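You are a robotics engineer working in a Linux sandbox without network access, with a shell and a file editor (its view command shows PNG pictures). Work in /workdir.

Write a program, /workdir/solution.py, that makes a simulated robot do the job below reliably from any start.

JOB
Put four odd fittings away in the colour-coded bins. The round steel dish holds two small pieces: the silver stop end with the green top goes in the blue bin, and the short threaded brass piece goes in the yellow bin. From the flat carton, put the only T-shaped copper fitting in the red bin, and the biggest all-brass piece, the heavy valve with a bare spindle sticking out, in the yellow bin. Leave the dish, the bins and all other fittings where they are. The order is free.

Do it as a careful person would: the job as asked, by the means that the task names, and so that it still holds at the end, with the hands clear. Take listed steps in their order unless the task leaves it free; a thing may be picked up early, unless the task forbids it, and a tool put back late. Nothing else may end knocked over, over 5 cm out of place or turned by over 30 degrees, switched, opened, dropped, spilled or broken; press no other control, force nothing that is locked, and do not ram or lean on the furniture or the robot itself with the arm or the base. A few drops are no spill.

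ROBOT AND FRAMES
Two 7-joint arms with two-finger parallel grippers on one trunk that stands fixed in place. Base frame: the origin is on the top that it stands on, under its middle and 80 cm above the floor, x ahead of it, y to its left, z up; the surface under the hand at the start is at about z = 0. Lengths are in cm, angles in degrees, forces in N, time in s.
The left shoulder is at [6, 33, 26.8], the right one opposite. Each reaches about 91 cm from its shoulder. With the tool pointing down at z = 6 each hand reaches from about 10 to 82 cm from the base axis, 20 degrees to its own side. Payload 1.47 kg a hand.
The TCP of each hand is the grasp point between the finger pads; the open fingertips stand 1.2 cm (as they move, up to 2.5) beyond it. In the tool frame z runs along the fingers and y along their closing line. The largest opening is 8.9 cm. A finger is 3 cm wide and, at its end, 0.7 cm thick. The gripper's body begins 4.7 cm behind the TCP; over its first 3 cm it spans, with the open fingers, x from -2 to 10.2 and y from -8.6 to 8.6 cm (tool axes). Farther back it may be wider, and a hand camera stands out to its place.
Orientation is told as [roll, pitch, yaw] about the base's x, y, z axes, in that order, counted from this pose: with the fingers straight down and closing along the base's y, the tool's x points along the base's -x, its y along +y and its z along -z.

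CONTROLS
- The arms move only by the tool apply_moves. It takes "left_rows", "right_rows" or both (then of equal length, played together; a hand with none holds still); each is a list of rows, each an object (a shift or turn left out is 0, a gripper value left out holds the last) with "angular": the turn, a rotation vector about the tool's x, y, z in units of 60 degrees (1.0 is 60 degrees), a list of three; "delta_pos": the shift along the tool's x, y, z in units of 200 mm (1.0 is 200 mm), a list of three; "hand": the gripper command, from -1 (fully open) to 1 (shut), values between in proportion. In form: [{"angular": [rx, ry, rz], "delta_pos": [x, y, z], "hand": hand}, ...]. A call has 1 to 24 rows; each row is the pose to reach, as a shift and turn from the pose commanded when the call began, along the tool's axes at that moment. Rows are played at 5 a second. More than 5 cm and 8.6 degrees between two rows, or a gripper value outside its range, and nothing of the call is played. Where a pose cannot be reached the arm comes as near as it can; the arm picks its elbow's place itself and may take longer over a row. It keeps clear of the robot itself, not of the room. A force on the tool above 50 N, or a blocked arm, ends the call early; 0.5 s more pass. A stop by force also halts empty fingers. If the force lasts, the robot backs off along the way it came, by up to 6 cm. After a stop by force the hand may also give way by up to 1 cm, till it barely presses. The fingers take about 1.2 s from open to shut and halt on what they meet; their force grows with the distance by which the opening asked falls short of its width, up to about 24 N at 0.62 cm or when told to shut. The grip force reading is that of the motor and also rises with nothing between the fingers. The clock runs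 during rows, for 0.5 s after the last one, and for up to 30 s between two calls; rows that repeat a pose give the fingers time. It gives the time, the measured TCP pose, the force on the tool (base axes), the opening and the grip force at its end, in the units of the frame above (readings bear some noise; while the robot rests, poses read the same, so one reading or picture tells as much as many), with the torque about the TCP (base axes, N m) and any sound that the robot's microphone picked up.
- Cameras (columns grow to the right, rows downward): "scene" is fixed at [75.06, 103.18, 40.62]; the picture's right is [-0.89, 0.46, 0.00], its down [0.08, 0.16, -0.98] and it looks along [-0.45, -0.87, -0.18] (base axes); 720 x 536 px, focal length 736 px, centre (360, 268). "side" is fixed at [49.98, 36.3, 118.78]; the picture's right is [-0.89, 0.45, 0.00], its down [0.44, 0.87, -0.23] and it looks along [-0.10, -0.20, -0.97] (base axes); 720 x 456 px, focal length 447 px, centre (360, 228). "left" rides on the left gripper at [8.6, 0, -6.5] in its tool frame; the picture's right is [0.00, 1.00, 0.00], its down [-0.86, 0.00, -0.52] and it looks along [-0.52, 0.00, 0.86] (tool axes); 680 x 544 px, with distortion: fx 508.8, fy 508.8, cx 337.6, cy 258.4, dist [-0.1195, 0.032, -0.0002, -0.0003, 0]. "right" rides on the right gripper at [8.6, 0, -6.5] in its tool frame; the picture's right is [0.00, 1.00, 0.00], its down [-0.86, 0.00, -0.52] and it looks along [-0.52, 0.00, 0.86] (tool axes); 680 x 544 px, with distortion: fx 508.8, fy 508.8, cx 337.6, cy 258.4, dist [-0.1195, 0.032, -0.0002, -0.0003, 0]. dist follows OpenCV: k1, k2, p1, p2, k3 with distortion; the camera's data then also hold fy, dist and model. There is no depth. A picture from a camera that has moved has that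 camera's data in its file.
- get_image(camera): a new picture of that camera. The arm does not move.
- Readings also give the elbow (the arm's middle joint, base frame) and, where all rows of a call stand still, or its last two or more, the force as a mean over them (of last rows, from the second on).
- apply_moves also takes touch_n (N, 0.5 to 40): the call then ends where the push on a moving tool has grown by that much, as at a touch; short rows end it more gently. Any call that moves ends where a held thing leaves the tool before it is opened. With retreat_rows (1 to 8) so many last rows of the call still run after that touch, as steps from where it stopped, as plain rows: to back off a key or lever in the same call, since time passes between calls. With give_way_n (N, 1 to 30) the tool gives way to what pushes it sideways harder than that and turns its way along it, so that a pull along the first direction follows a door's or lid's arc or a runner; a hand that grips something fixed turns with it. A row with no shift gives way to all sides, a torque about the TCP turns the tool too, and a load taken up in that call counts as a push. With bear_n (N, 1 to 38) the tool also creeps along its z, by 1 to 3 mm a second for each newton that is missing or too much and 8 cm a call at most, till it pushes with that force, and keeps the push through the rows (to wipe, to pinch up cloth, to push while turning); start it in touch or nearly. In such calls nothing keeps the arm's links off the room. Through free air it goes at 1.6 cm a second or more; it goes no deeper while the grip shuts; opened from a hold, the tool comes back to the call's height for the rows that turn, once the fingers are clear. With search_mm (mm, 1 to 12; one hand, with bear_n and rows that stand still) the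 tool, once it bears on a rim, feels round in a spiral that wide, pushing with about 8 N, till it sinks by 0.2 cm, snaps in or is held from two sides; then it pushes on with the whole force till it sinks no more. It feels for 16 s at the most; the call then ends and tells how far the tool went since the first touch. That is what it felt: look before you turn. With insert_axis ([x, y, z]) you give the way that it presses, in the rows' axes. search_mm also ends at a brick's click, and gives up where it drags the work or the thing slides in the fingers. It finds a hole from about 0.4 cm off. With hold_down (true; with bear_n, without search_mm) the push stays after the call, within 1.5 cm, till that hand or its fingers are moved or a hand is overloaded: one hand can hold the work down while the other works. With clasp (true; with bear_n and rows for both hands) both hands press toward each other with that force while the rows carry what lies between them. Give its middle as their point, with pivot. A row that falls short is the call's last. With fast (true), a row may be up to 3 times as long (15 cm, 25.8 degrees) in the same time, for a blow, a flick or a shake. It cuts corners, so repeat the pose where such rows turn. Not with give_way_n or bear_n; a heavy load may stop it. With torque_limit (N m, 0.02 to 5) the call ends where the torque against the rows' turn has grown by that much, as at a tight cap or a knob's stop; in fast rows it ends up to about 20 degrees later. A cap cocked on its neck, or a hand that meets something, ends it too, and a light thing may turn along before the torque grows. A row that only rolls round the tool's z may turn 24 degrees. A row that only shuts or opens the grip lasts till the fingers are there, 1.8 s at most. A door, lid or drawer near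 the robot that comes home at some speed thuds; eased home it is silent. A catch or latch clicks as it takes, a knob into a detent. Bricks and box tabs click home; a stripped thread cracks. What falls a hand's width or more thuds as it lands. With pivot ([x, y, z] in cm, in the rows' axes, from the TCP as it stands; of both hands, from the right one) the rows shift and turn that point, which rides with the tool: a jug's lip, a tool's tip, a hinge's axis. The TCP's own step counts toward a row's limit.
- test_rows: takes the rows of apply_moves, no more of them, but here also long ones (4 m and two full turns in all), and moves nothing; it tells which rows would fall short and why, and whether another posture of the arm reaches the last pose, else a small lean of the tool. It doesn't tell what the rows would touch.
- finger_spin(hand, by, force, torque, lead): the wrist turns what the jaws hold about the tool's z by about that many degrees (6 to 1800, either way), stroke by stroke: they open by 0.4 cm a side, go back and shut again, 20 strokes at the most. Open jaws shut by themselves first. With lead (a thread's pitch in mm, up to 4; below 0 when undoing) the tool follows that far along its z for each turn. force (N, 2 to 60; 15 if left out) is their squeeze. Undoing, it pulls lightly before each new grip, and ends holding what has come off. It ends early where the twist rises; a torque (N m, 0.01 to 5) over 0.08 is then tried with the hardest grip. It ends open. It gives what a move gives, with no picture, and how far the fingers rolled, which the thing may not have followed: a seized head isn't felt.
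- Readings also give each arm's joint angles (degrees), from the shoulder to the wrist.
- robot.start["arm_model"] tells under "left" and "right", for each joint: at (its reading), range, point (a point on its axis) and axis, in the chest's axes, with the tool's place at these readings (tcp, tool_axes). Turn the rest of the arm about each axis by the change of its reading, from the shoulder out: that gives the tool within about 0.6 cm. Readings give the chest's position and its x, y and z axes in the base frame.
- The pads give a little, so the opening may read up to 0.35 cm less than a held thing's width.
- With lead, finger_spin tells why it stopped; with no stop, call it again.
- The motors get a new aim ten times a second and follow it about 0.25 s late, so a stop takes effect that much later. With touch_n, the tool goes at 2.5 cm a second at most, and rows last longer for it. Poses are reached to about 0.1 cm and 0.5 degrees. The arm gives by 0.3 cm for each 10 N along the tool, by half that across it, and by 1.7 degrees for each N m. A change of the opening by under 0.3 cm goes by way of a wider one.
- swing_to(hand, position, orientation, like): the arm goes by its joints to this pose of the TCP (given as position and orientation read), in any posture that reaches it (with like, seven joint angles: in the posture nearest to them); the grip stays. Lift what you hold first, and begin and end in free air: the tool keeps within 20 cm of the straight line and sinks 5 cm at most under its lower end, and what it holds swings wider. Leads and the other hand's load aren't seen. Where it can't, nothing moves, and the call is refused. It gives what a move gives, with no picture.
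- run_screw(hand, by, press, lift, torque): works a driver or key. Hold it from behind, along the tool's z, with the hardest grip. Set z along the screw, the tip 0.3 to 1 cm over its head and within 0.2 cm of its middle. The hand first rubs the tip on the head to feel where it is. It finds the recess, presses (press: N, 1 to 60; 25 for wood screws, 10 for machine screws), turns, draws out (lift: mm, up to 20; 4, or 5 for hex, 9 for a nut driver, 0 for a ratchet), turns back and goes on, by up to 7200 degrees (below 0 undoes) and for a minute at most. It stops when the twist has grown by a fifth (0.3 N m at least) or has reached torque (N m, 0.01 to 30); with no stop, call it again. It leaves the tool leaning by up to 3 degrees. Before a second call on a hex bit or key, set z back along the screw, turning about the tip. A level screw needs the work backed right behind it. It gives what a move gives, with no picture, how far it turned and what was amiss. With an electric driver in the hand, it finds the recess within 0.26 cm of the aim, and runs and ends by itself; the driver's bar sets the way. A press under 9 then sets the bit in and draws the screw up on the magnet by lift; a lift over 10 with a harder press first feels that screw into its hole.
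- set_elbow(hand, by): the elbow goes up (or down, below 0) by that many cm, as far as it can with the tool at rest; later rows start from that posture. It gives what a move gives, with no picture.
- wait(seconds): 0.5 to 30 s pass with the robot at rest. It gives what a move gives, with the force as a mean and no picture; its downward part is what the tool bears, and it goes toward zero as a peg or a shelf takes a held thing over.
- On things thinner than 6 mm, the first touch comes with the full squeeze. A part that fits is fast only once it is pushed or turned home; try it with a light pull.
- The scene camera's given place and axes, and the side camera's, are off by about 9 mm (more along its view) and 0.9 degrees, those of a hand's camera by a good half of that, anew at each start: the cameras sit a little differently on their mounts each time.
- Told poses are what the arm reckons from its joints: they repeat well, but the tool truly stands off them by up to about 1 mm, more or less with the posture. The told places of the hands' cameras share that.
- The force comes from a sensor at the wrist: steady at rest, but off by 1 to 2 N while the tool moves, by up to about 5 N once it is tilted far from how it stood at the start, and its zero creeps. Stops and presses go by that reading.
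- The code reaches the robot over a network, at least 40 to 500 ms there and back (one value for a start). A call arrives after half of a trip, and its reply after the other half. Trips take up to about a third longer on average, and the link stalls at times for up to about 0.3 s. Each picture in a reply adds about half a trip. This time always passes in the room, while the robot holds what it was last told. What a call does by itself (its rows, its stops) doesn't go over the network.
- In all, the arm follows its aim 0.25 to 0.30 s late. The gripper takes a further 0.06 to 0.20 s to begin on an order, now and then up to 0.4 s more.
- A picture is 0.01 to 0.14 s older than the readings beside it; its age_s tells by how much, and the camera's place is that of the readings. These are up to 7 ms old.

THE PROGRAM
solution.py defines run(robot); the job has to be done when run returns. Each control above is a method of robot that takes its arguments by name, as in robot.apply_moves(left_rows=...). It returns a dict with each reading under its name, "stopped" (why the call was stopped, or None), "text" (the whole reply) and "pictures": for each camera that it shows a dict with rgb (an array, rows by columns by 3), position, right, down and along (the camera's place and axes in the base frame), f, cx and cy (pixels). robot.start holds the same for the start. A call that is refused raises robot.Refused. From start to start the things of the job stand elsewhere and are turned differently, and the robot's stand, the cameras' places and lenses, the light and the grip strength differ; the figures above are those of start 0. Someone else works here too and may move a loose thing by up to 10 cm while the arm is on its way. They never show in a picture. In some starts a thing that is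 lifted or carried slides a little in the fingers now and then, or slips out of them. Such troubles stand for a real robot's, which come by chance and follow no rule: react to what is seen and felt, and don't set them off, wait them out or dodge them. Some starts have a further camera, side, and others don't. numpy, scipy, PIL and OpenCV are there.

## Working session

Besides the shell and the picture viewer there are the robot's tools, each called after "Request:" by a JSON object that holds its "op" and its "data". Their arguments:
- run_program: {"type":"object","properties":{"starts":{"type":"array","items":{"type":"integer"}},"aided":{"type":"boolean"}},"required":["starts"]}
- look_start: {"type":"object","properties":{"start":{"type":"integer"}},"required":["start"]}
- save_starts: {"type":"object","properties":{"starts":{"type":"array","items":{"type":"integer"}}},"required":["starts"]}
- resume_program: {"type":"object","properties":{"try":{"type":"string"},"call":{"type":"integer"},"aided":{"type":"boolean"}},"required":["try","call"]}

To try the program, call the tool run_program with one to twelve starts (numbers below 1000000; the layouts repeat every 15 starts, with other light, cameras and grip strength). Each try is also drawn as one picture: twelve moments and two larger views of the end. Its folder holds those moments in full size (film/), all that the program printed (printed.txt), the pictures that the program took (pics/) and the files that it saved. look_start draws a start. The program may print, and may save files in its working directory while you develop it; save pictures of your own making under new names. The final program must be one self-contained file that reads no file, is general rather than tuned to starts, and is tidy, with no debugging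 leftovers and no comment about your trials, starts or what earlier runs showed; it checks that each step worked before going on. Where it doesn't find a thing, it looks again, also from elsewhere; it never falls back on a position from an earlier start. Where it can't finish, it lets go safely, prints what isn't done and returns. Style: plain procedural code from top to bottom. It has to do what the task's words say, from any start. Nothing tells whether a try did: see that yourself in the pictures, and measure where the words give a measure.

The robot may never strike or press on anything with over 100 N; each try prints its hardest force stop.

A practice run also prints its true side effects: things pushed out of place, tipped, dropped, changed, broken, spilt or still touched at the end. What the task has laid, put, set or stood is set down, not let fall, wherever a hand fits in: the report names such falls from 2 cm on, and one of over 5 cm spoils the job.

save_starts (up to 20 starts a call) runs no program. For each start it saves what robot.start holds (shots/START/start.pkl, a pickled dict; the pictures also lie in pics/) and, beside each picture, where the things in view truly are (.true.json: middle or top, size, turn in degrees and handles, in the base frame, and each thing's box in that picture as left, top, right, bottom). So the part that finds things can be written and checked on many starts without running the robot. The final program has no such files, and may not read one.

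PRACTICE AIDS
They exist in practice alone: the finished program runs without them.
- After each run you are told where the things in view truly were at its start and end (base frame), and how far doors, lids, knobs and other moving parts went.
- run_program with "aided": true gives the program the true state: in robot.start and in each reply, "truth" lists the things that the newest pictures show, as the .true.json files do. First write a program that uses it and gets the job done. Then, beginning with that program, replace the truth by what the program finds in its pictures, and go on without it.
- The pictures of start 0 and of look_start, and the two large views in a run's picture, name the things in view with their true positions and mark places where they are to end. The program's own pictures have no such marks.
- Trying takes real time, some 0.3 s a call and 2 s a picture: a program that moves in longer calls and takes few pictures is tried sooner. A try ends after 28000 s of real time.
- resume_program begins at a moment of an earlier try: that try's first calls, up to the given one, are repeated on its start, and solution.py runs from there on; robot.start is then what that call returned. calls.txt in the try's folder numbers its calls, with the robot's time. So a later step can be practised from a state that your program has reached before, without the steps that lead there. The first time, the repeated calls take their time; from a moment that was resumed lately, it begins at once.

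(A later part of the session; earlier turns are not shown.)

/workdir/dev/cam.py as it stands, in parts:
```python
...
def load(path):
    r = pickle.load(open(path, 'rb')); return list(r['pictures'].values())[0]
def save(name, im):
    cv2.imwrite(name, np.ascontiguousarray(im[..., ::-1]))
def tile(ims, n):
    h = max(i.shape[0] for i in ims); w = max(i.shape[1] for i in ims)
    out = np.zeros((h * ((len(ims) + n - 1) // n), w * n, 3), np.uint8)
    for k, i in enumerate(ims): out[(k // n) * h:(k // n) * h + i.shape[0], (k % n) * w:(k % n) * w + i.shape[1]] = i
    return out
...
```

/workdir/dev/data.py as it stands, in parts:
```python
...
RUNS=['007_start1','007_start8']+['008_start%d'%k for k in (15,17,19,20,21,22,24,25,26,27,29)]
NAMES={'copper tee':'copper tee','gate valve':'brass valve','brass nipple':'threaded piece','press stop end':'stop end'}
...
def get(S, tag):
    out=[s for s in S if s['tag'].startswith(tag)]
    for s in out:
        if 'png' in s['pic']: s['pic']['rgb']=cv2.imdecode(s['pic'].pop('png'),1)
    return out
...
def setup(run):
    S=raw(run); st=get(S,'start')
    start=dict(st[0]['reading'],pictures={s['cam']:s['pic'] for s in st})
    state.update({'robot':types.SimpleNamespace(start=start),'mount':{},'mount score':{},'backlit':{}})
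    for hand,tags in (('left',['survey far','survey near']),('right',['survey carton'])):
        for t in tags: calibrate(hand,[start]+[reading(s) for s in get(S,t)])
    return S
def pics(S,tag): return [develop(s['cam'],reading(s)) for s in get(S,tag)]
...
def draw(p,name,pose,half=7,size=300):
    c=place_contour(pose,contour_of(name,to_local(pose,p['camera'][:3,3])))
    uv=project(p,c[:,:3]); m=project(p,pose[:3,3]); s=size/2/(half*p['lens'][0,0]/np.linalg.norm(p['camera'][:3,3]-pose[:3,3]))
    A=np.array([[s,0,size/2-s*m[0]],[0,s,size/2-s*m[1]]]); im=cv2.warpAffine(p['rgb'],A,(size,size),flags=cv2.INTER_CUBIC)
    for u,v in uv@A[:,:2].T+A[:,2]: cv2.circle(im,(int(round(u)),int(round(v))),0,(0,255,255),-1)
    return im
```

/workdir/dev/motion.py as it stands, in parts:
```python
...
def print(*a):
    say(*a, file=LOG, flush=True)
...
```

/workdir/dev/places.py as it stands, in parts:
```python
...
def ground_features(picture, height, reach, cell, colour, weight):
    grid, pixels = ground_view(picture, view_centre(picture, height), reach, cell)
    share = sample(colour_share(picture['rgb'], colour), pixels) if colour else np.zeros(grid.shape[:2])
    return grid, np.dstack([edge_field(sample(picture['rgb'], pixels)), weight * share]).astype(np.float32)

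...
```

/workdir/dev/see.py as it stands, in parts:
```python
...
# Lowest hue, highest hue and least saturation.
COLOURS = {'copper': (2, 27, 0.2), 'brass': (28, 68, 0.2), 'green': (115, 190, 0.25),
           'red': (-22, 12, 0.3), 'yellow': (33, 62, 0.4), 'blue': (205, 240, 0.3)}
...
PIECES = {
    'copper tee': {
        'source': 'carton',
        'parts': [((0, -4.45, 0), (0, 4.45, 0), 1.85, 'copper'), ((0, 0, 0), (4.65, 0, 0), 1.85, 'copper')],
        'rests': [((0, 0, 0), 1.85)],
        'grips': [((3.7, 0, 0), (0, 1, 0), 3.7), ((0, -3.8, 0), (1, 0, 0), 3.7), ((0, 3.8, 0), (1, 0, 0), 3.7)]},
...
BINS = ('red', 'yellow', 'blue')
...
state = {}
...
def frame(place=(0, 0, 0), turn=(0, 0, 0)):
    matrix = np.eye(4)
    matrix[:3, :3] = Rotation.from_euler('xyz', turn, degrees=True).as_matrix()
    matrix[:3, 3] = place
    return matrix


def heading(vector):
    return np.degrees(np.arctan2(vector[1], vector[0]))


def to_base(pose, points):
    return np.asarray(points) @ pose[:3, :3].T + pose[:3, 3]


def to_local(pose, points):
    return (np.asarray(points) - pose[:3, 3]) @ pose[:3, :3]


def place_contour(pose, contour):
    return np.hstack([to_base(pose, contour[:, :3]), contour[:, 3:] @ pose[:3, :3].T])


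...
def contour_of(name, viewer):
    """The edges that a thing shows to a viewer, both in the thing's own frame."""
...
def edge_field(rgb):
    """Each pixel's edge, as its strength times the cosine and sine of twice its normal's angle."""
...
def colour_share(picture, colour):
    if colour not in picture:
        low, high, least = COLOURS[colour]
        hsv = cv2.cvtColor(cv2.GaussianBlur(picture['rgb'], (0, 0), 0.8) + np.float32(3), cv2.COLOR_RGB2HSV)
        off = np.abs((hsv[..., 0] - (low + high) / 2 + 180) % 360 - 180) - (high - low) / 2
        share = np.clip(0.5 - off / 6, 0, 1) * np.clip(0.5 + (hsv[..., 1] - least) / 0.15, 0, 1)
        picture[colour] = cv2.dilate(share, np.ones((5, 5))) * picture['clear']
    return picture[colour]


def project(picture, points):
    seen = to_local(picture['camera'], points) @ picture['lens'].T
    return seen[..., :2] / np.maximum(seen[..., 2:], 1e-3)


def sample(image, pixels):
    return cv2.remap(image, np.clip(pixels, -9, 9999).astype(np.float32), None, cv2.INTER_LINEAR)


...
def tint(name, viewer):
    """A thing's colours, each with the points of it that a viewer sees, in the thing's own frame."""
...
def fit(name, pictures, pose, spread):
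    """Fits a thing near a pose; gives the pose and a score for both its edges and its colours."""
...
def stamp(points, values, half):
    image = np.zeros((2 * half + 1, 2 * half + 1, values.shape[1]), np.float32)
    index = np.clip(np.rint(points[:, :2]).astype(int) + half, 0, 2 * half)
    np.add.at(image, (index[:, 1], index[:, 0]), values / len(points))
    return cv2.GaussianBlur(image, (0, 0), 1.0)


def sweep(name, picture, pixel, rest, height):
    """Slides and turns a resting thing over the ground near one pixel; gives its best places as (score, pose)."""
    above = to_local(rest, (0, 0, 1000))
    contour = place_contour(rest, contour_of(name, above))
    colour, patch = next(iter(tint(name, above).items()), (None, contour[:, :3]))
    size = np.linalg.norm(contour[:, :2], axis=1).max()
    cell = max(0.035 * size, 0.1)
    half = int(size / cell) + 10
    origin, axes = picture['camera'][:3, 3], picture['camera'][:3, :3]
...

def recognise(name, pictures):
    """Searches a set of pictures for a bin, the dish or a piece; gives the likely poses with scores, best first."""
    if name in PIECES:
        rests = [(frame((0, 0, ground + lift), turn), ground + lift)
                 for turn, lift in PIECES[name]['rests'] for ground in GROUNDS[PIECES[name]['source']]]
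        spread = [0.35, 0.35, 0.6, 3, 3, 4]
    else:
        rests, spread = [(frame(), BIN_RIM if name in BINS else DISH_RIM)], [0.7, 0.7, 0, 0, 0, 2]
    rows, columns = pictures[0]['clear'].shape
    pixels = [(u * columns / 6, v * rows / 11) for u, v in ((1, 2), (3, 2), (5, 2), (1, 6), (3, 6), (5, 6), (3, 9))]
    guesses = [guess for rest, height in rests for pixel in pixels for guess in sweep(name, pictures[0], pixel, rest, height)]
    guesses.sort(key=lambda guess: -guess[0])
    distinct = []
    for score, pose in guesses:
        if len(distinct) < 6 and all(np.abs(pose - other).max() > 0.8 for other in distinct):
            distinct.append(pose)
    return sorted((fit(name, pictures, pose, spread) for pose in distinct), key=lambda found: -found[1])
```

```bash
cd /workdir; cat dev/data.py dev/cam.py dev/t_coarse.py dev/t_piece.py dev/places.py; cat solution.py | head -60; ls runs; ls runs/008_start15; ls shots
```

```text
import glob, os, pickle, numpy as np, cv2, time, types, sys
from cam import save, tile
import see
from see import *
RUNS=['007_start1','007_start8']+['008_start%d'%k for k in (15,17,19,20,21,22,24,25,26,27,29)]
NAMES={'copper tee':'copper tee','gate valve':'brass valve','brass nipple':'threaded piece','press stop end':'stop end'}
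def raw(run): return pickle.load(open(f'/workdir/runs/{run}/shots.pkl', 'rb'))
def get(S, tag):
    out=[s for s in S if s['tag'].startswith(tag)]
    for s in out:
        if 'png' in s['pic']: s['pic']['rgb']=cv2.imdecode(s['pic'].pop('png'),1)
    return out
def reading(s): return dict(s['reading'],pictures={s['cam']:s['pic']})
def setup(run):
    S=raw(run); st=get(S,'start')
    start=dict(st[0]['reading'],pictures={s['cam']:s['pic'] for s in st})
    state.update({'robot':types.SimpleNamespace(start=start),'mount':{},'mount score':{},'backlit':{}})
    for hand,tags in (('left',['survey far','survey near']),('right',['survey carton'])):
        for t in tags: calibrate(hand,[start]+[reading(s) for s in get(S,t)])
    return S
def pics(S,tag): return [develop(s['cam'],reading(s)) for s in get(S,tag)]
def truepos(s,name):
    c,yaw,_=s['truth'][name]; T=frame(c,(0,0,yaw))
    return to_base(T,{'gate valve':(-1.75,0.15,0.47),'copper tee':(-1.4,0,0)}.get(name,(0,0,0))),yaw
def draw(p,name,pose,half=7,size=300):
    c=place_contour(pose,contour_of(name,to_local(pose,p['camera'][:3,3])))
    uv=project(p,c[:,:3]); m=project(p,pose[:3,3]); s=size/2/(half*p['lens'][0,0]/np.linalg.norm(p['camera'][:3,3]-pose[:3,3]))
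    A=np.array([[s,0,size/2-s*m[0]],[0,s,size/2-s*m[1]]]); im=cv2.warpAffine(p['rgb'],A,(size,size),flags=cv2.INTER_CUBIC)
    for u,v in uv@A[:,:2].T+A[:,2]: cv2.circle(im,(int(round(u)),int(round(v))),0,(0,255,255),-1)
    return im
import numpy as np, pickle, cv2
def proj(p, X):
    X = np.asarray(X, float) - p['position']
    x, y, z = X @ p['right'], X @ p['down'], X @ p['along']
    x, y = x / z, y / z
    d = p.get('dist')
    if d is not None:
        r2 = x * x + y * y
        k = 1 + d[0] * r2 + d[1] * r2 * r2 + d[4] * r2 ** 3
        x, y = x * k + 2 * d[2] * x * y + d[3] * (r2 + 2 * x * x), y * k + d[2] * (r2 + 2 * y * y) + 2 * d[3] * x * y
    return np.stack([p['f'] * x + p['cx'], p.get('fy', p['f']) * y + p['cy']], -1)
def warp(p, o, a, b, ar, br, res):
    A, B = np.meshgrid(np.arange(*ar, res), np.arange(*br, res))
    X = np.array(o) + A[..., None] * np.array(a) + B[..., None] * np.array(b)
    uv = proj(p, X).astype(np.float32)
    return cv2.remap(np.ascontiguousarray(p['rgb']), uv[..., 0], uv[..., 1], cv2.INTER_LINEAR)
def grid(im, ar, br, res, every=2, col=(0,255,0)):
    im = im.copy(); ov = im.copy()
    for a in range(int(np.ceil(ar[0])), int(ar[1]) + 1):
        if a % every: continue
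        u = int(round((a - ar[0]) / res)); cv2.line(ov, (u, 0), (u, im.shape[0]), col, 1); cv2.putText(im, str(a), (u + 1, 10), 0, 0.35, (255, 0, 255)); cv2.putText(ov, str(a), (u + 1, 10), 0, 0.35, (255, 0, 255))
    for b in range(int(np.ceil(br[0])), int(br[1]) + 1):
        if b % every: continue
        v = int(round((b - br[0]) / res)); cv2.line(ov, (0, v), (im.shape[1], v), col, 1); cv2.putText(im, str(b), (0, v - 1), 0, 0.35, (255, 0, 255)); cv2.putText(ov, str(b), (0, v - 1), 0, 0.35, (255, 0, 255))
    return cv2.addWeighted(im, 0.7, ov, 0.3, 0)
def load(path):
    r = pickle.load(open(path, 'rb')); return list(r['pictures'].values())[0]
def save(name, im):
    cv2.imwrite(name, np.ascontiguousarray(im[..., ::-1]))
def tile(ims, n):
    h = max(i.shape[0] for i in ims); w = max(i.shape[1] for i in ims)
    out = np.zeros((h * ((len(ims) + n - 1) // n), w * n, 3), np.uint8)
    for k, i in enumerate(ims): out[(k // n) * h:(k // n) * h + i.shape[0], (k % n) * w:(k % n) * w + i.shape[1]] = i
    return out
def shots(run):
    S = pickle.load(open(f'/workdir/runs/{run}/shots.pkl', 'rb'))
    for s in S:
        s['pic']['rgb'] = cv2.imdecode(s['pic'].pop('png'), 1)
    return S
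def bytag(S, tag):
    return [s for s in S if s['tag'].startswith(tag)]
from data import *
cv2.setNumThreads(1)
import importlib
def build():
    C=[]
    for run in RUNS[2],RUNS[4],RUNS[8],RUNS[12]:
        S=setup(run)
        for old,tag in (('gate valve','survey carton0'),('copper tee','survey carton0'),('gate valve','gate valve after0'),('copper tee','copper tee after0'),('brass nipple','brass nipple after0'),('brass nipple','survey near0'),('press stop end','survey near0'),('press stop end','press stop end after0')):
            s=get(S,tag)[0]; p=pics(S,tag)[0]; C.append((run,old,tag,p,truepos(s,old)[0]))
    pickle.dump(C,open('C.pkl','wb'))
def one(c):
    run,old,tag,p,pos=c; name=NAMES[old]
    rests=[(frame((0,0,g+lift),turn),g+lift) for turn,lift in PIECES[name]['rests'] for g in GROUNDS[PIECES[name]['source']]]
    rows,columns=p['clear'].shape
    pixels=[(u*columns/6,v*rows/11) for u,v in ((1,2),(3,2),(5,2),(1,6),(3,6),(5,6),(3,9))]
    G=sorted([g for rest,h in rests for px in pixels for g in sweep(name,p,px,rest,h)],key=lambda g:-g[0])
    k=next((i for i,g in enumerate(G) if np.linalg.norm(g[1][:3,3]-pos)<1.3),999)
    b=next(g for g in G if np.linalg.norm(g[1][:3,3]-pos)>=1.3)
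    return '%3d %.2f/%.2f%-14s'%(k,G[k][0] if k<999 else 0,b[0],str(np.round(b[1][:3,3]).astype(int).tolist()).replace(' ',''))
if __name__=='__main__':
    if not os.path.exists('C.pkl'): build()
    C=pickle.load(open('C.pkl','rb'))
    from multiprocessing import Pool
    R=Pool(2).map(one,C)
    for k in range(8): print('%-6s %-14s'%(C[k][1][-6:],C[k][2][-14:]),' '.join(R[k::8]))
from data import *
cv2.setNumThreads(1)
def one(run):
    S=setup(run); out=[]
    for old,name in NAMES.items():
        for kind,tag in (('wide','survey carton' if PIECES[name]['source']=='carton' else 'survey near'),('close',old+' close'),('bin',old+' after'),('other','survey far' if PIECES[name]['source']=='dish' else ('gate valve close' if old=='copper tee' else 'copper tee close')),('other','survey carton' if PIECES[name]['source']=='dish' else 'survey near')):
            L=get(S,tag); P=pics(S,tag); c,yaw=truepos(L[-1],old)
            t=time.time(); F=recognise(name,P); t=time.time()-t
            for f in F:
                _,sc=fit(name,P,f[0],[0]*6)
                out.append((run,name,kind,np.linalg.norm(f[0][:3,3]-c),f[1],state['alt'],f[1]/max(state['debug'][0],1e-6),t,f[0],tag))
    return out
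if __name__=='__main__':
    from multiprocessing import Pool
    R=sum(Pool(2).map(one,[RUNS[k] for k in (2,4,5,8,10,12)]),[])
    pickle.dump(R,open('R.pkl','wb'))
from pieces import *

BIN_RIM, BIN_LIP, BIN_FLOOR = 12.5, 6.9, 0.4
BIN_TOP_EDGES = [((-11.2, 7.35, BIN_RIM), (11.2, 7.35, BIN_RIM)), ((-11.2, -7.35, BIN_RIM), (11.2, -7.35, BIN_RIM)),
                 ((11.72, -6.9, BIN_RIM), (11.72, 6.9, BIN_RIM))]
BIN_MOUTH_EDGES = [((-11.7, 6.4, BIN_RIM), (-11.6, 6.3, BIN_LIP)), ((-11.7, -6.4, BIN_RIM), (-11.6, -6.3, BIN_LIP)),
                   ((-11.65, -6.2, BIN_LIP), (-11.65, 6.2, BIN_LIP))]
BIN_FLOOR_CORNERS = [(-11, -6.7, BIN_FLOOR), (11, -6.7, BIN_FLOOR), (11, 6.7, BIN_FLOOR), (-11, 6.7, BIN_FLOOR)]
DISH_RADIUS, DISH_RIM, DISH_FLOOR_RADIUS, DISH_FLOOR = 7.5, 4.2, 6.2, 1.4

def bin_contour(viewer):
    floor = strokes(list(zip(BIN_FLOOR_CORNERS, np.roll(BIN_FLOOR_CORNERS, 1, 0))), 0.4)
    rise = (viewer - floor[:, :3]) / (viewer[2] - BIN_FLOOR)
    at_lip, at_rim = floor[:, :3] + rise * (BIN_LIP - BIN_FLOOR), floor[:, :3] + rise * (BIN_RIM - BIN_FLOOR)
    seen = (np.abs(at_rim[:, 1]) < 7) & (at_rim[:, 0] < 10.7) & (at_lip[:, 0] > -11)
    return np.concatenate([strokes(BIN_TOP_EDGES + BIN_MOUTH_EDGES, 0.4), floor[seen]])

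def dish_contour(viewer):
    return np.concatenate([circle((0, 0, DISH_RIM), (0, 0, 1), DISH_RADIUS, 0.3), circle((0, 0, DISH_FLOOR), (0, 0, 1), DISH_FLOOR_RADIUS, 0.3)])

def view_centre(picture, height):
    ray = view_matrix(picture)[2, :3]
    return eye(picture) + ray * (height - eye(picture)[2]) / ray[2]

def ground_features(picture, height, reach, cell, colour, weight):
    grid, pixels = ground_view(picture, view_centre(picture, height), reach, cell)
    share = sample(colour_share(picture['rgb'], colour), pixels) if colour else np.zeros(grid.shape[:2])
    return grid, np.dstack([edge_field(sample(picture['rgb'], pixels)), weight * share]).astype(np.float32)

def search_bin(colour, pictures):
    patch = np.mgrid[-10:11.6:0.3, -7.2:7.3:0.3, 0:1].reshape(3, -1).T
    grid, features = ground_features(pictures[0], BIN_RIM, 30, 0.3, colour, 1.0)
    fits = []
    for score, place, yaw in best_places(features, grid, 0.3, strokes(BIN_TOP_EDGES, 0.1), patch, range(0, 360, 3), 1):
        for flip in (0, 180):
            pose, edges = fit_pose(pictures, bin_contour, frame((*place[:2], 0), (0, 0, yaw + flip)), [0.8, 0.4, 0, 0, 0, 1.5])
            share = sample(colour_share(pictures[0]['rgb'], colour), project(pictures[0], carry(pose, patch + (0, 0, BIN_RIM)))[None]).mean()
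            fits.append((edges, share, pose))
    return sorted(fits, key=lambda f: -f[0])

def search_dish(pictures):
    grid, features = ground_features(pictures[0], DISH_RIM, 40, 0.2, None, 0)
    rim = circle((0, 0, 0), (0, 0, 1), DISH_RADIUS, 0.1)
    fits = [fit_pose(pictures, dish_contour, frame((*place[:2], 0)), [0.3, 0.3, 0.2, 0, 0, 0])
            for _, place, _ in best_places(features, grid, 0.2, rim, rim[:, :3], [0], 3)]
    return sorted(fits, key=lambda f: -f[1])

def plane_to_pixels(picture, height):
    camera = picture['lens'] @ view_matrix(picture)[:3]
    return np.column_stack([camera[:, 0], camera[:, 1], camera[:, 2] * height + camera[:, 3]])

def relief(pictures, heights):
    """Points in space along the edges in the first picture: at the height where the other pictures agree with it."""
    details = []
    for picture in pictures:
        lab = cv2.cvtColor(picture['rgb'], cv2.COLOR_RGB2Lab).astype(np.float32)
        detail = cv2.GaussianBlur(lab, (0, 0), 0.8) - cv2.GaussianBlur(lab, (0, 0), 3)
        energy = np.sqrt(cv2.GaussianBlur((detail ** 2).sum(2), (0, 0), 3))
        details.append(detail / (energy[..., None] + 3))
    rows, columns = np.nonzero((np.linalg.norm(pictures[0]['edges'], axis=2) > 0.35)[::2, ::2])
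    rows, columns = rows * 2, columns * 2
    costs = []
    for height in heights:
        cost = 0
        for picture, detail in zip(pictures[1:], details[1:]):
            warp = plane_to_pixels(picture, height) @ np.linalg.inv(plane_to_pixels(pictures[0], height))
            moved = cv2.warpPerspective(detail, warp, detail.shape[1::-1], flags=cv2.INTER_LINEAR | cv2.WARP_INVERSE_MAP)
            cost = cost + (moved - details[0]) ** 2
        costs.append(cv2.blur(cv2.transform(cost, np.ones((1, 3))), (9, 9))[rows, columns])
    costs = np.array(costs)
    best = costs.argmin(0)
    rival = np.where(np.abs(np.arange(len(heights))[:, None] - best) > 4, costs, np.inf).min(0)
    energy = cv2.blur((details[0] ** 2).sum(2), (9, 9))[rows, columns]
    sure = (costs.min(0) < 0.6 * rival) & (costs.min(0) < 0.6 * energy) & (best < len(heights) - 1)
    rays = np.column_stack([columns, rows, np.ones(len(rows))])[sure] @ np.linalg.inv(pictures[0]['lens']).T @ view_matrix(pictures[0])[:3, :3]
    origin = eye(pictures[0])
    return origin + rays * ((heights[best[sure]] - origin[2]) / rays[:, 2])[:, None]
import pickle, time
import cv2
import numpy as np
from scipy.spatial import cKDTree
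from scipy.spatial.transform import Rotation

DOWN = np.diag([-1.0, 1.0, -1.0])
FULL_OPENING = 8.9
BIN_LENGTH, BIN_WIDTH, BIN_RIM, BIN_LIP, BIN_FLOOR = 23.5, 14.6, 12.5, 6.9, 0.4
state = {}

def turn(yaw):
    return Rotation.from_euler('z', yaw, degrees=True).as_matrix()

def tool_axes(pose):
    return Rotation.from_euler('yz', [pose[4], pose[3]], degrees=True).as_matrix() @ DOWN

def shoulder(hand):
    return np.array(state['robot'].start['arm_model'][hand]['point'][0][:2])

def bearing(hand, place):
    d = np.asarray(place[:2]) - shoulder(hand)
    return np.degrees(np.arctan2(d[1], d[0]))

def hand_pose(hand):
    r = state['reading']
    place = r[hand + '_position']
    _, tilt, yaw = r[hand + '_orientation']
    wrist = r[hand + '_joint angles'][6] * (1 if hand == 'left' else -1)
    yaw += 360 * round((bearing(hand, place) + wrist - 180 - yaw) / 360)
    return np.array([*place, yaw, tilt])

def make_pose(hand, place, yaw, tilt):
    yaw += 360 * round((bearing(hand, place) - 180 - yaw) / 360)
    return np.array([*place, yaw, tilt], float)

def at_height(pose, z):
    return np.array([pose[0], pose[1], z, pose[3], pose[4]])

def rows_for(hand, poses):
    r = state['reading']
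    axes = Rotation.from_euler('xyz', r[hand + '_orientation'], degrees=True).as_matrix() @ DOWN
    return [{'delta_pos': (axes.T @ (p[:3] - r[hand + '_position']) / 20).tolist(),
             'angular': (Rotation.from_matrix(axes.T @ tool_axes(p)).as_rotvec(degrees=True) / 60).tolist()} for p in poses]

def measure(path, step, angle):
    d = np.diff(path, axis=0)
    lengths = np.maximum(np.linalg.norm(d[:, :3], axis=1) / step, np.linalg.norm(d[:, 3:], axis=1) / angle)
    return np.concatenate([[0], np.cumsum(lengths + 1e-6)])

def along(path, marks, where):
    return np.stack([np.interp(where, marks, path[:, k]) for k in range(5)], 1)

def play(hand, rows, **options):
    r = state['reading'] = state['robot'].apply_moves(**{hand + '_rows': rows}, **options)
    log(hand, len(rows), options)
    return r

def move(hand, poses, step=4.0, **options):
    path = np.array([hand_pose(hand), *poses])
002_start0
003_start0
004_start0
005_start0
006_start4
007_start1
007_start8
008_start15
008_start17
008_start18
008_start19
008_start20
008_start21
008_start22
008_start24
008_start25
008_start26
008_start27
008_start29
009_start18
009_start20
calls.txt
film
film.png
log.txt
pics
printed.txt
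shots.pkl
solution.py
0
1
10
11
12
13
14
2
3
4
5
6
7
8
9
```

View /workdir/start0/pics/000_side.png

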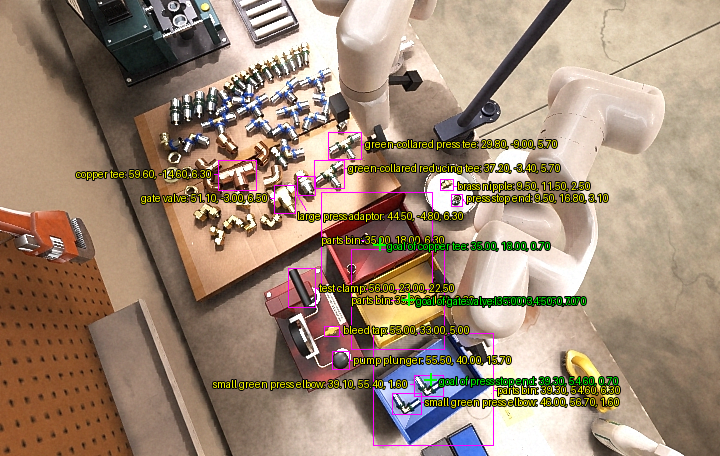

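```bash
cd /workdir/dev; cat > t_v.py <<'E'
from data import *
S=setup(RUNS[2])
ims=[cv2.resize(get(S,t)[0]['pic']['rgb'],(453,363),interpolation=cv2.INTER_AREA) for t in ('survey carton0','survey far0','survey near0','brass nipple close0','gate valve close0','copper tee close0','gate valve after0','press stop end after0','copper tee after0')]
save('v.png',tile(ims,3))
for s in S:
    if s['tag'] in ('survey carton0','survey far0','survey near0','brass nipple close0','gate valve close0','copper tee close0','gate valve after0','press stop end after0','copper tee after0'):
        print(s['tag'],s['reading'][s['cam']+'_position'],s['reading'][s['cam']+'_orientation'])
E
python t_v.py
```

```text
survey carton0 [42.43, -13.51, 39.16] [0.0, 20.1, -30.1]
survey far0 [38.01, 58.96, 40.07] [-0.1, 20.0, -90.0]
survey near0 [29.87, 23.97, 39.98] [0.1, 20.2, -90.2]
brass nipple close0 [8.62, 11.12, 17.94] [0.0, 20.3, -159.9]
press stop end after0 [39.38, 54.0, 25.37] [0.1, 20.0, 95.8]
gate valve close0 [51.0, -3.63, 22.25] [-0.2, 19.9, 95.9]
gate valve after0 [35.0, 33.92, 25.37] [-0.1, 20.3, 90.2]
copper tee close0 [58.37, -15.94, 35.35] [0.3, 20.0, -11.7]
copper tee after0 [35.01, 18.54, 25.29] [-0.1, 20.0, -90.1]
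```

View /workdir/dev/v.png

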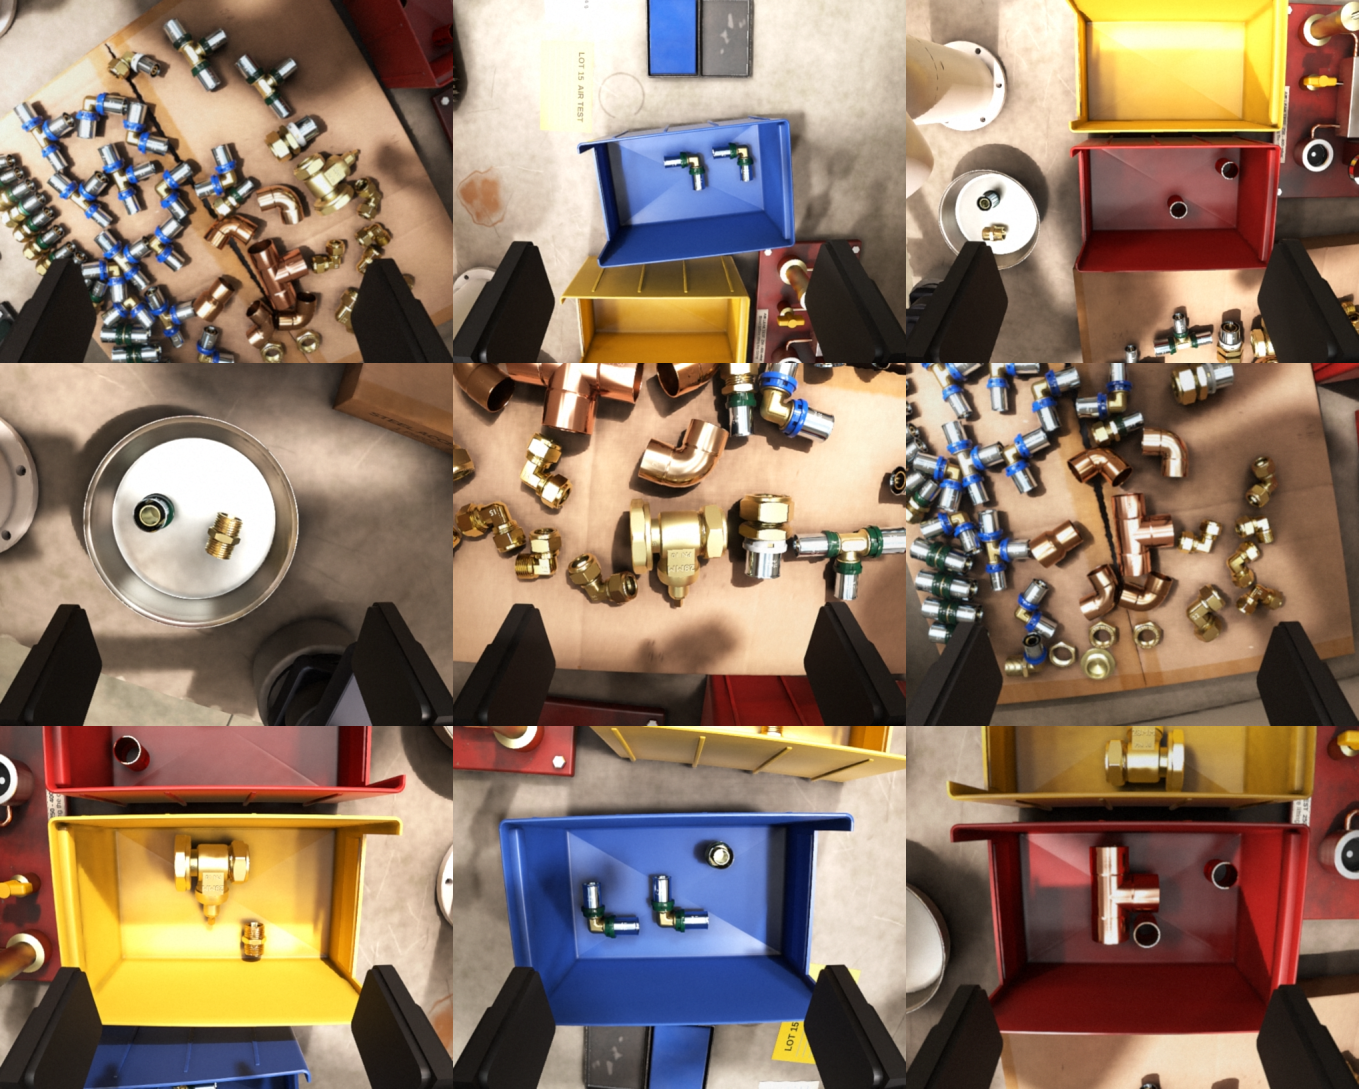

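```bash
cd /workdir/dev; cat > t_v.py <<'E'
from data import *
ims=[]
for run in RUNS[2],RUNS[4],RUNS[8],RUNS[12],RUNS[6],RUNS[10]:
    S=setup(run); p=pics(S,'survey carton0')[0]
    hsv=cv2.cvtColor(cv2.GaussianBlur(p['rgb'],(0,0),1.5)+np.float32(3),cv2.COLOR_RGB2HSV)
    share=np.clip((hsv[...,0]-26)/8,0,1)*(hsv[...,0]<70)*np.clip(0.5+(hsv[...,1]-0.2)/0.15,0,1)
    ims+=[cv2.resize(p['rgb'],(340,272),interpolation=cv2.INTER_AREA),cv2.resize(np.dstack([(share*255).astype(np.uint8)]*3),(340,272),interpolation=cv2.INTER_AREA)]
save('v.png',tile(ims,4))
E
python t_v.py
```

```text
(no output)
```

View /workdir/dev/v.png

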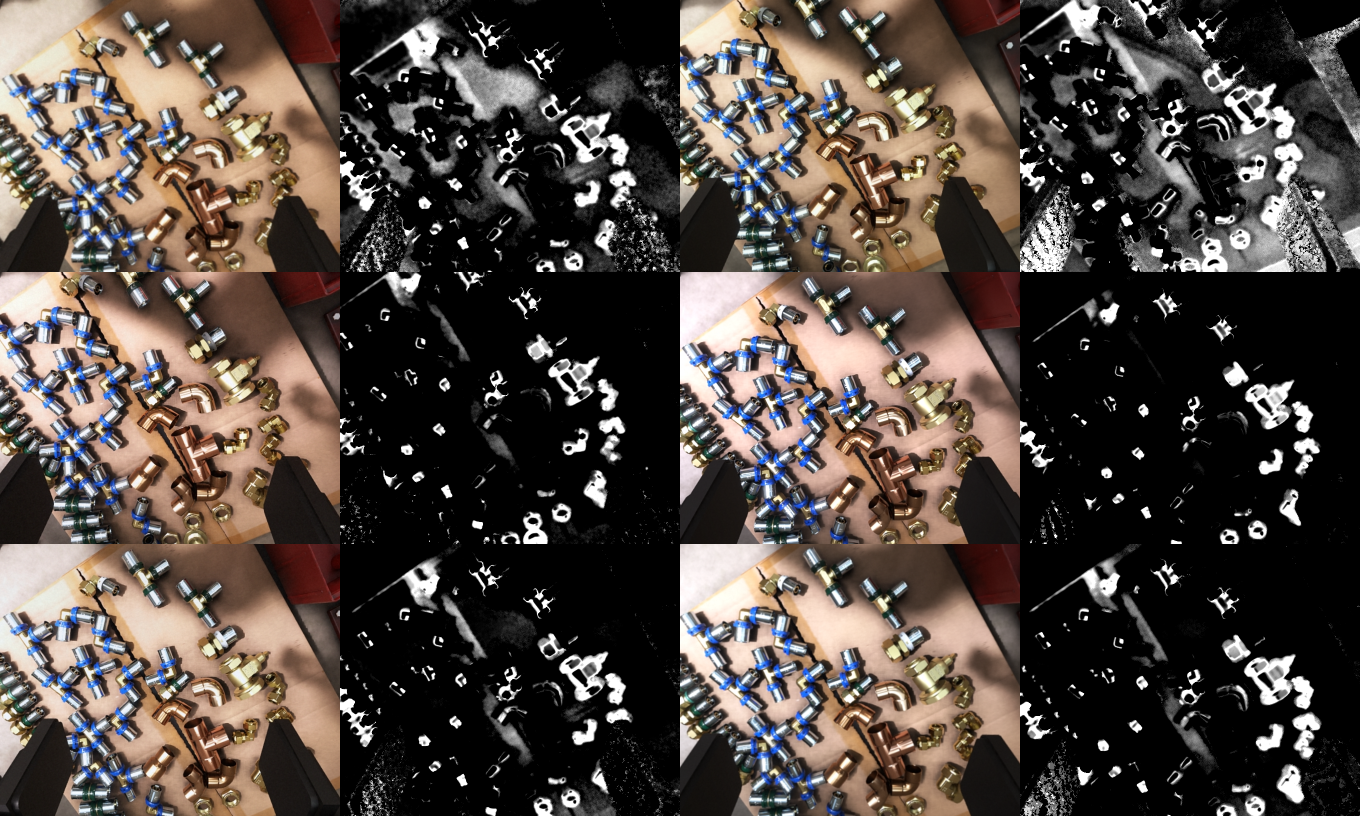

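```bash
cd /workdir/dev; python - <<'E'
s=open('see.py').read()
s=s.replace("'brass': (28, 68, 0.2)","'brass': (30, 68, 0.2)")
s=s.replace("cv2.GaussianBlur(picture['rgb'], (0, 0), 0.8) + np.float32(3)","cv2.GaussianBlur(picture['rgb'], (0, 0), 1.2) + np.float32(3)")
s=s.replace("share = np.clip(0.5 - off / 6, 0, 1)","share = np.clip(0.5 - off / 8, 0, 1)")
s=s.replace("picture[colour] = cv2.dilate(share, np.ones((5, 5))) * picture['clear']","picture[colour] = share * picture['clear']")
open('see.py','w').write(s)
E
time python t_coarse.py
```

```text
 valve survey carton0   5 0.32/0.35[53,-4,3]        4 0.35/0.39[47,-4,3]        2 0.36/0.40[48,-3,3]        2 0.34/0.37[53,-4,3]     
er tee survey carton0   0 0.52/0.50[61,-16,2]       0 0.56/0.50[57,-16,2]       0 0.53/0.50[57,9,2]         0 0.51/0.51[54,8,2]      
 valve e valve after0  14 0.44/0.52[45,29,7]      999 0.00/0.51[40,29,7]      999 0.00/0.52[40,29,7]       10 0.44/0.51[45,30,7]     
er tee per tee after0   5 0.45/0.47[36,24,2]        1 0.47/0.49[31,2,2]         0 0.50/0.47[31,2,2]         2 0.45/0.47[28,5,6]      
nipple  nipple after0  17 0.39/0.46[33,40,2]        1 0.46/0.48[27,40,2]        2 0.44/0.45[22,40,2]       38 0.37/0.47[32,40,2]     
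nipple survey near0     2 0.43/0.54[37,15,2]        2 0.46/0.56[31,15,2]       57 0.33/0.55[32,15,2]       15 0.37/0.56[37,15,2]     
op end survey near0     7 0.36/0.51[37,15,3]       18 0.30/0.56[31,15,3]        8 0.32/0.54[32,15,3]        7 0.37/0.56[37,15,3]     
op end top end after0   0 0.50/0.40[45,58,2]        0 0.61/0.45[35,54,2]        0 0.64/0.46[31,55,2]        0 0.58/0.35[36,57,2]     
real	1m19.305s
user	2m19.136s
sys	0m0.704s
```

```bash
cd /workdir/dev; python - <<'E'
s=open('see.py').read()
old=s[s.index("def sweep("):s.index("def recognise(")]
new='''def ground_features(pictures, grid, colour):
    """The edges and the share of one colour on a level grid, as the mean over the pictures that show each place."""
    features, shown = 0, 0
    for picture in pictures:
        pixels = project(picture, grid)
        clear = cv2.erode(sample(picture['clear'], pixels), np.ones((5, 5)))[..., None]
        share = sample(colour_share(picture, colour), pixels) if colour else 0 * clear
        features += clear * np.dstack([edge_field(sample(picture['rgb'], pixels)), 0.4 * share])
        shown += clear
    return features / np.maximum(shown, 2)


def sweep(name, pictures, pixel, rest, height):
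    """Slides and turns a resting thing over the ground near one pixel; gives its best places as (score, pose)."""
    above = to_local(rest, (0, 0, 1000))
    contour = place_contour(rest, contour_of(name, above))
    colour, patch = next(iter(tint(name, above).items()), (None, contour[:, :3]))
    size = np.linalg.norm(contour[:, :2], axis=1).max()
    cell = max(0.035 * size, 0.1)
    half = int(size / cell) + 10
    camera = pictures[0]['camera']
    ray = camera[:3, :3] @ np.linalg.solve(pictures[0]['lens'], (*pixel, 1))
    distance, across = (height - camera[2, 3]) / ray[2], heading(camera[:, 0])
    plane = frame(camera[:3, 3] + distance * ray, (0, 0, across))
    reach = int(0.26 * distance / cell) + half
    grid = to_base(plane, cell * np.mgrid[0:1, -reach:reach + 1, -reach:reach + 1][::-1, 0].transpose(1, 2, 0))
    features = ground_features(pictures, grid, colour)
    viewer = to_local(plane, np.mean([picture['camera'][:3, 3] for picture in pictures], 0))
    slant = np.eye(4) / cell
    slant[:2, 2] = -viewer[:2] / viewer[2] / cell
    is_round = cKDTree(contour[:, :3]).query(to_base(frame(turn=(0, 0, 50)), contour[:, :3]))[0].max() < 0.3
    yaws = [0] if is_round else np.arange(0, 360, 4 if name in BINS else 9)
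    scores = []
    for yaw in yaws:
        flat = slant @ frame((0, 0, -height), (0, 0, yaw))
        line = place_contour(flat, contour)
        double = 2 * np.arctan2(line[:, 4], line[:, 3])
        blot = stamp(to_base(flat @ rest, patch), np.ones((len(patch), 1)), half)
        template = np.dstack([stamp(line, -np.column_stack([np.cos(double), np.sin(double)]), half),
                              blot - 0.6 * cv2.blur(blot, (half // 2 * 2 + 1,) * 2)])
        scores.append(cv2.matchTemplate(features, template, cv2.TM_CCORR))
    best, turned = np.max(scores, 0), np.argmax(scores, 0)
    peaks = np.argwhere(best == ndimage.maximum_filter(best, half // 2 * 2 + 1))
    return [(best[r, c], frame((*grid[r + half, c + half, :2], 0), (0, 0, across + yaws[turned[r, c]])) @ rest)
            for r, c in peaks]


'''
s=s.replace(old,new).replace("sweep(name, pictures[0], pixel, rest, height)","sweep(name, pictures, pixel, rest, height)")
open('see.py','w').write(s)
s=open('t_coarse.py').read()
s=s.replace("p=pics(S,tag)[0]","p=pics(S,tag[:-1])").replace("p['clear'].shape","p[0]['clear'].shape")
open('t_coarse.py','w').write(s)
E
rm C.pkl; time python t_coarse.py
```

```text
 valve survey carton0  29 0.25/0.29[52,-19,7]       1 0.30/0.30[48,-4,3]        1 0.30/0.30[48,-4,3]      999 0.00/0.28[50,-5,3]     
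er tee survey carton0   0 0.46/0.41[62,-16,2]       0 0.50/0.40[56,-17,2]       0 0.48/0.44[54,7,6]         0 0.45/0.43[55,6,6]      
 valve e valve after0 999 0.00/0.43[45,29,7]      999 0.00/0.42[40,29,7]      999 0.00/0.43[40,29,7]       32 0.35/0.42[47,30,3]     
er tee per tee after0   0 0.42/0.40[33,14,2]        0 0.44/0.37[31,25,6]        0 0.47/0.42[32,25,2]        1 0.40/0.40[36,23,2]     
nipple  nipple after0   2 0.43/0.45[32,40,2]        0 0.46/0.43[27,40,2]        0 0.47/0.42[27,40,2]        3 0.39/0.48[32,40,2]     
nipple survey near0     1 0.37/0.51[37,15,2]      156 0.23/0.52[31,15,2]      161 0.22/0.48[32,15,2]       26 0.31/0.53[37,15,2]     
op end survey near0     5 0.31/0.50[37,15,3]        7 0.29/0.51[31,15,3]        8 0.29/0.47[32,15,3]        6 0.32/0.54[37,15,3]     
op end top end after0   0 0.49/0.39[45,58,2]        0 0.55/0.40[35,54,2]        0 0.56/0.43[31,55,2]        0 0.53/0.31[43,50,2]     
real	1m38.112s
user	2m42.751s
sys	0m4.899s
```

```bash
cd /workdir/dev; cat > t_v.py <<'E'
from data import *
C=pickle.load(open('C.pkl','rb'))
ims=[]
for c in C[0],C[24],C[2]:
    run,old,tag,P,pos=c; name='brass valve'
    print(pos)
    best=max((fit(name,P,frame(pos,(0,0,y))@frame(turn=t),[.4,.4,.6,3,3,8]) for y in range(0,360,30) for t,_ in PIECES[name]['rests']),key=lambda f:f[1])
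    print(best[1],best[0][:3,3],Rotation.from_matrix(best[0][:3,:3]).as_euler('xyz',degrees=True),state['debug'])
    cell=0.22; plane=frame(best[0][:3,3]); reach=45
    grid = to_base(plane, cell * np.mgrid[0:1, -reach:reach + 1, -reach:reach + 1][::-1, 0].transpose(1, 2, 0))
    for Q in P[:1],P:
        F=ground_features(Q,grid,'brass')*(2 if len(Q)==1 else 1)
        ang=np.degrees(np.arctan2(F[...,1],F[...,0]))%360; mag=np.linalg.norm(F[...,:2],axis=2)
        im=cv2.cvtColor(np.dstack([ang,np.ones_like(ang),np.clip(mag,0,1)]).astype(np.float32),cv2.COLOR_HSV2RGB)
        ims.append(cv2.resize((im*255).astype(np.uint8),(300,300)))
    ims.append(cv2.resize(np.dstack([(F[...,2]*600).clip(0,255).astype(np.uint8)]*3),(300,300)))
    ims.append(draw(P[0],name,best[0],10))
save('v.png',tile(ims,4))
E
python t_v.py
```

```text
[51.13374653 -4.75609259  6.97      ]
0.3793027204543948 [50.94682038 -4.60502043  6.89735036] [-7.02310085 14.94939741 95.64286621] (np.float64(0.11797294694263871), {'brass': 0.56})
[51.13374653 -4.75609259  6.97      ]
0.43767553091956063 [51.03577587 -4.5409751   6.78175925] [-7.03875967 14.38453374 95.93943064] (np.float64(0.1029878641911384), {'brass': 0.47})
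[36.08901726 30.85630098  2.87      ]
0.5040717113108392 [36.17267108 30.78680246  2.85609894] [-4.56940079 13.80742357 88.20083453] (np.float64(0.08003505138497594), {'brass': 0.84})
```

View /workdir/dev/v.png

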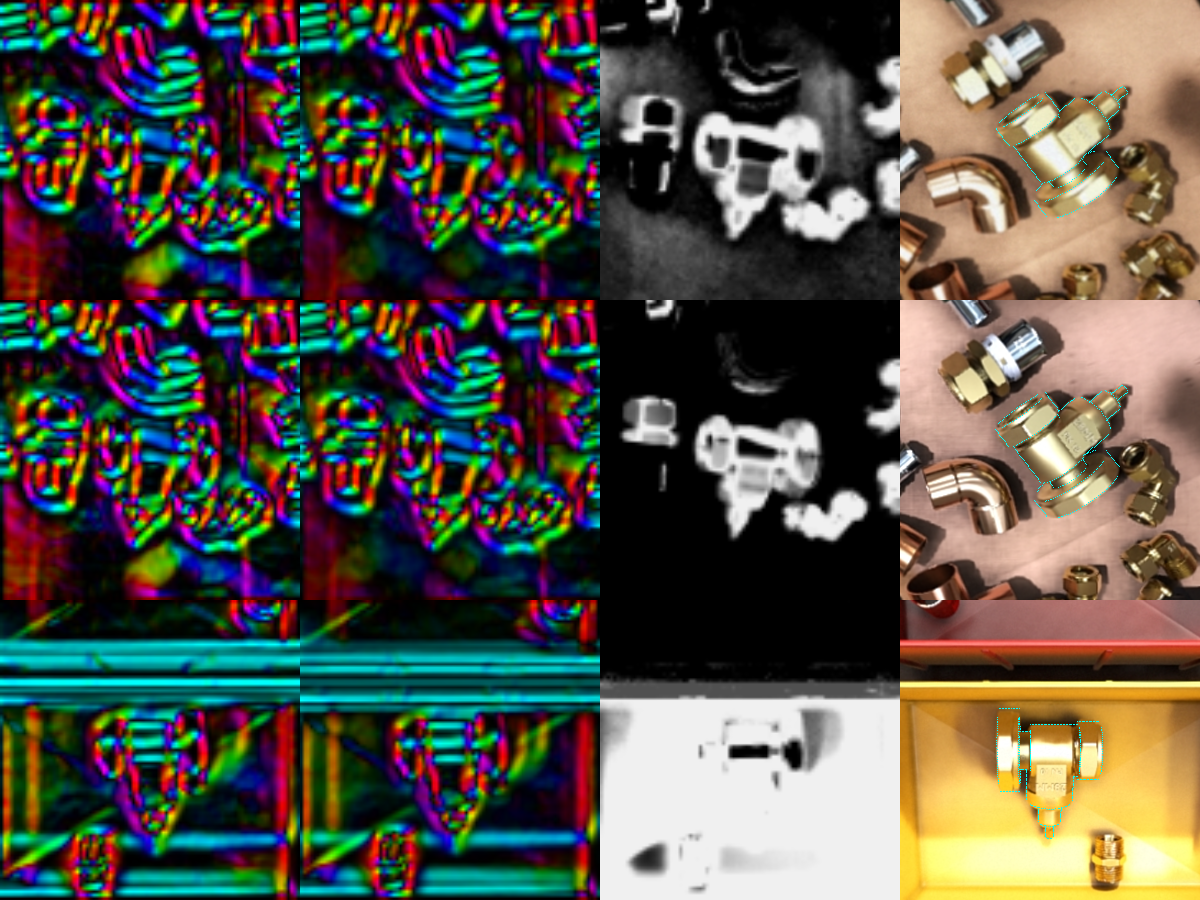

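```bash
cd /workdir/dev; python - <<'E'
s=open('see.py').read()
s=s.replace("cell = max(0.035 * size, 0.1)","cell = max(0.025 * size, 0.08)").replace("0.4 * share])","0.6 * share])").replace("'brass': (30, 68, 0.2)","'brass': (30, 68, 0.15)")
s=s.replace("4 if name in BINS else 9","3 if name in BINS else 8")
open('see.py','w').write(s)
E
time python t_coarse.py
```

```text
 valve survey carton0   0 0.41/0.37[52,-4,3]        0 0.43/0.41[47,-4,3]        0 0.43/0.40[48,-4,3]        0 0.42/0.40[53,-4,3]     
er tee survey carton0   0 0.63/0.51[61,-16,2]       0 0.68/0.50[56,-17,2]       0 0.65/0.51[54,7,6]         0 0.60/0.50[52,6,6]      
 valve e valve after0 999 0.00/0.54[45,29,7]       31 0.42/0.51[40,30,7]       23 0.42/0.53[40,29,7]       27 0.42/0.52[47,30,3]     
er tee per tee after0   0 0.52/0.43[36,25,6]        0 0.55/0.40[31,25,2]        0 0.58/0.45[32,25,2]        0 0.48/0.35[36,25,6]     
nipple  nipple after0   0 0.53/0.50[33,40,2]        0 0.52/0.49[27,40,2]        0 0.52/0.47[27,40,2]        1 0.49/0.53[32,40,2]     
nipple survey near0     1 0.47/0.49[37,15,2]      149 0.31/0.49[31,15,2]      180 0.27/0.46[32,15,2]       29 0.38/0.52[37,15,2]     
op end survey near0     6 0.30/0.50[37,16,3]        7 0.29/0.50[31,15,3]        8 0.28/0.46[32,15,3]        6 0.31/0.53[37,15,3]     
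op end top end after0   0 0.49/0.43[44,58,2]        0 0.57/0.48[35,54,2]        0 0.56/0.54[31,55,2]        0 0.52/0.33[43,50,2]     
real	2m21.554s
user	4m13.239s
sys	0m3.594s
```

```bash
cd /workdir/dev; cat > t_v.py <<'E'
from data import *
S=setup(RUNS[2])
ims=[cv2.resize(get(S,n+' '+t)[0]['pic']['rgb'],(340,272),interpolation=cv2.INTER_AREA) for n in NAMES for t in ('hover','down','lifted','over bin')]
save('v.png',tile(ims,4))
E
python t_v.py; cat slips.py; python slips.py 2>&1 | cut -c1-200 | head -30
```

```text
import sys,re,glob,numpy as np
for f in sorted(glob.glob(sys.argv[1]+'/log.txt')):
    name=None;pos=None;w=0;gf=0;prev=None;out=[]
    for l in open(f):
        if l.startswith('====='): name=l[6:].strip();prev=None
        m=re.search(r't=([\d.]+) .*pos=(\[.*?\]) ori=(\[.*?\]) w=([\d.]+) gf=([\d.]+)',l)
        if m: t=float(m[1]);pos=np.array(eval(m[2]));ori=eval(m[3]);w=float(m[4]);gf=float(m[5])
        m=re.search(r'truth (.*?) (\(.*)',l)
        if m:
            c,yaw,tilt=eval(m[2])
            if m[1]==name and gf>15:
                d=np.linalg.norm(np.array(c)-pos); dz=c[2]-pos[2]
                if prev and (abs(d-prev[0])>0.25 or abs(tilt-prev[1])>3 or abs(dz-prev[2])>.25): out.append(f'{name} slid t={t} d {prev[0]:.1f}->{d:.1f} dz {prev[2]:.1f}->{dz:.1f} tilt {prev[1]}->{tilt} w={w}')
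                prev=(d,tilt,dz)
            elif m[1]!=name: out.append(f't={t} {m[1]} {m[2]}')
        if 'unreach' in l or 'out of reach' in l or 'limit' in l: out.append('R')
    print(f,out if len(out)<12 else out[:12])
Traceback (most recent call last):
  File "/workdir/dev/slips.py", line 2, in <module>
    for f in sorted(glob.glob(sys.argv[1]+'/log.txt')):
                              ~~~~~~~~^^^
IndexError: list index out of range
```

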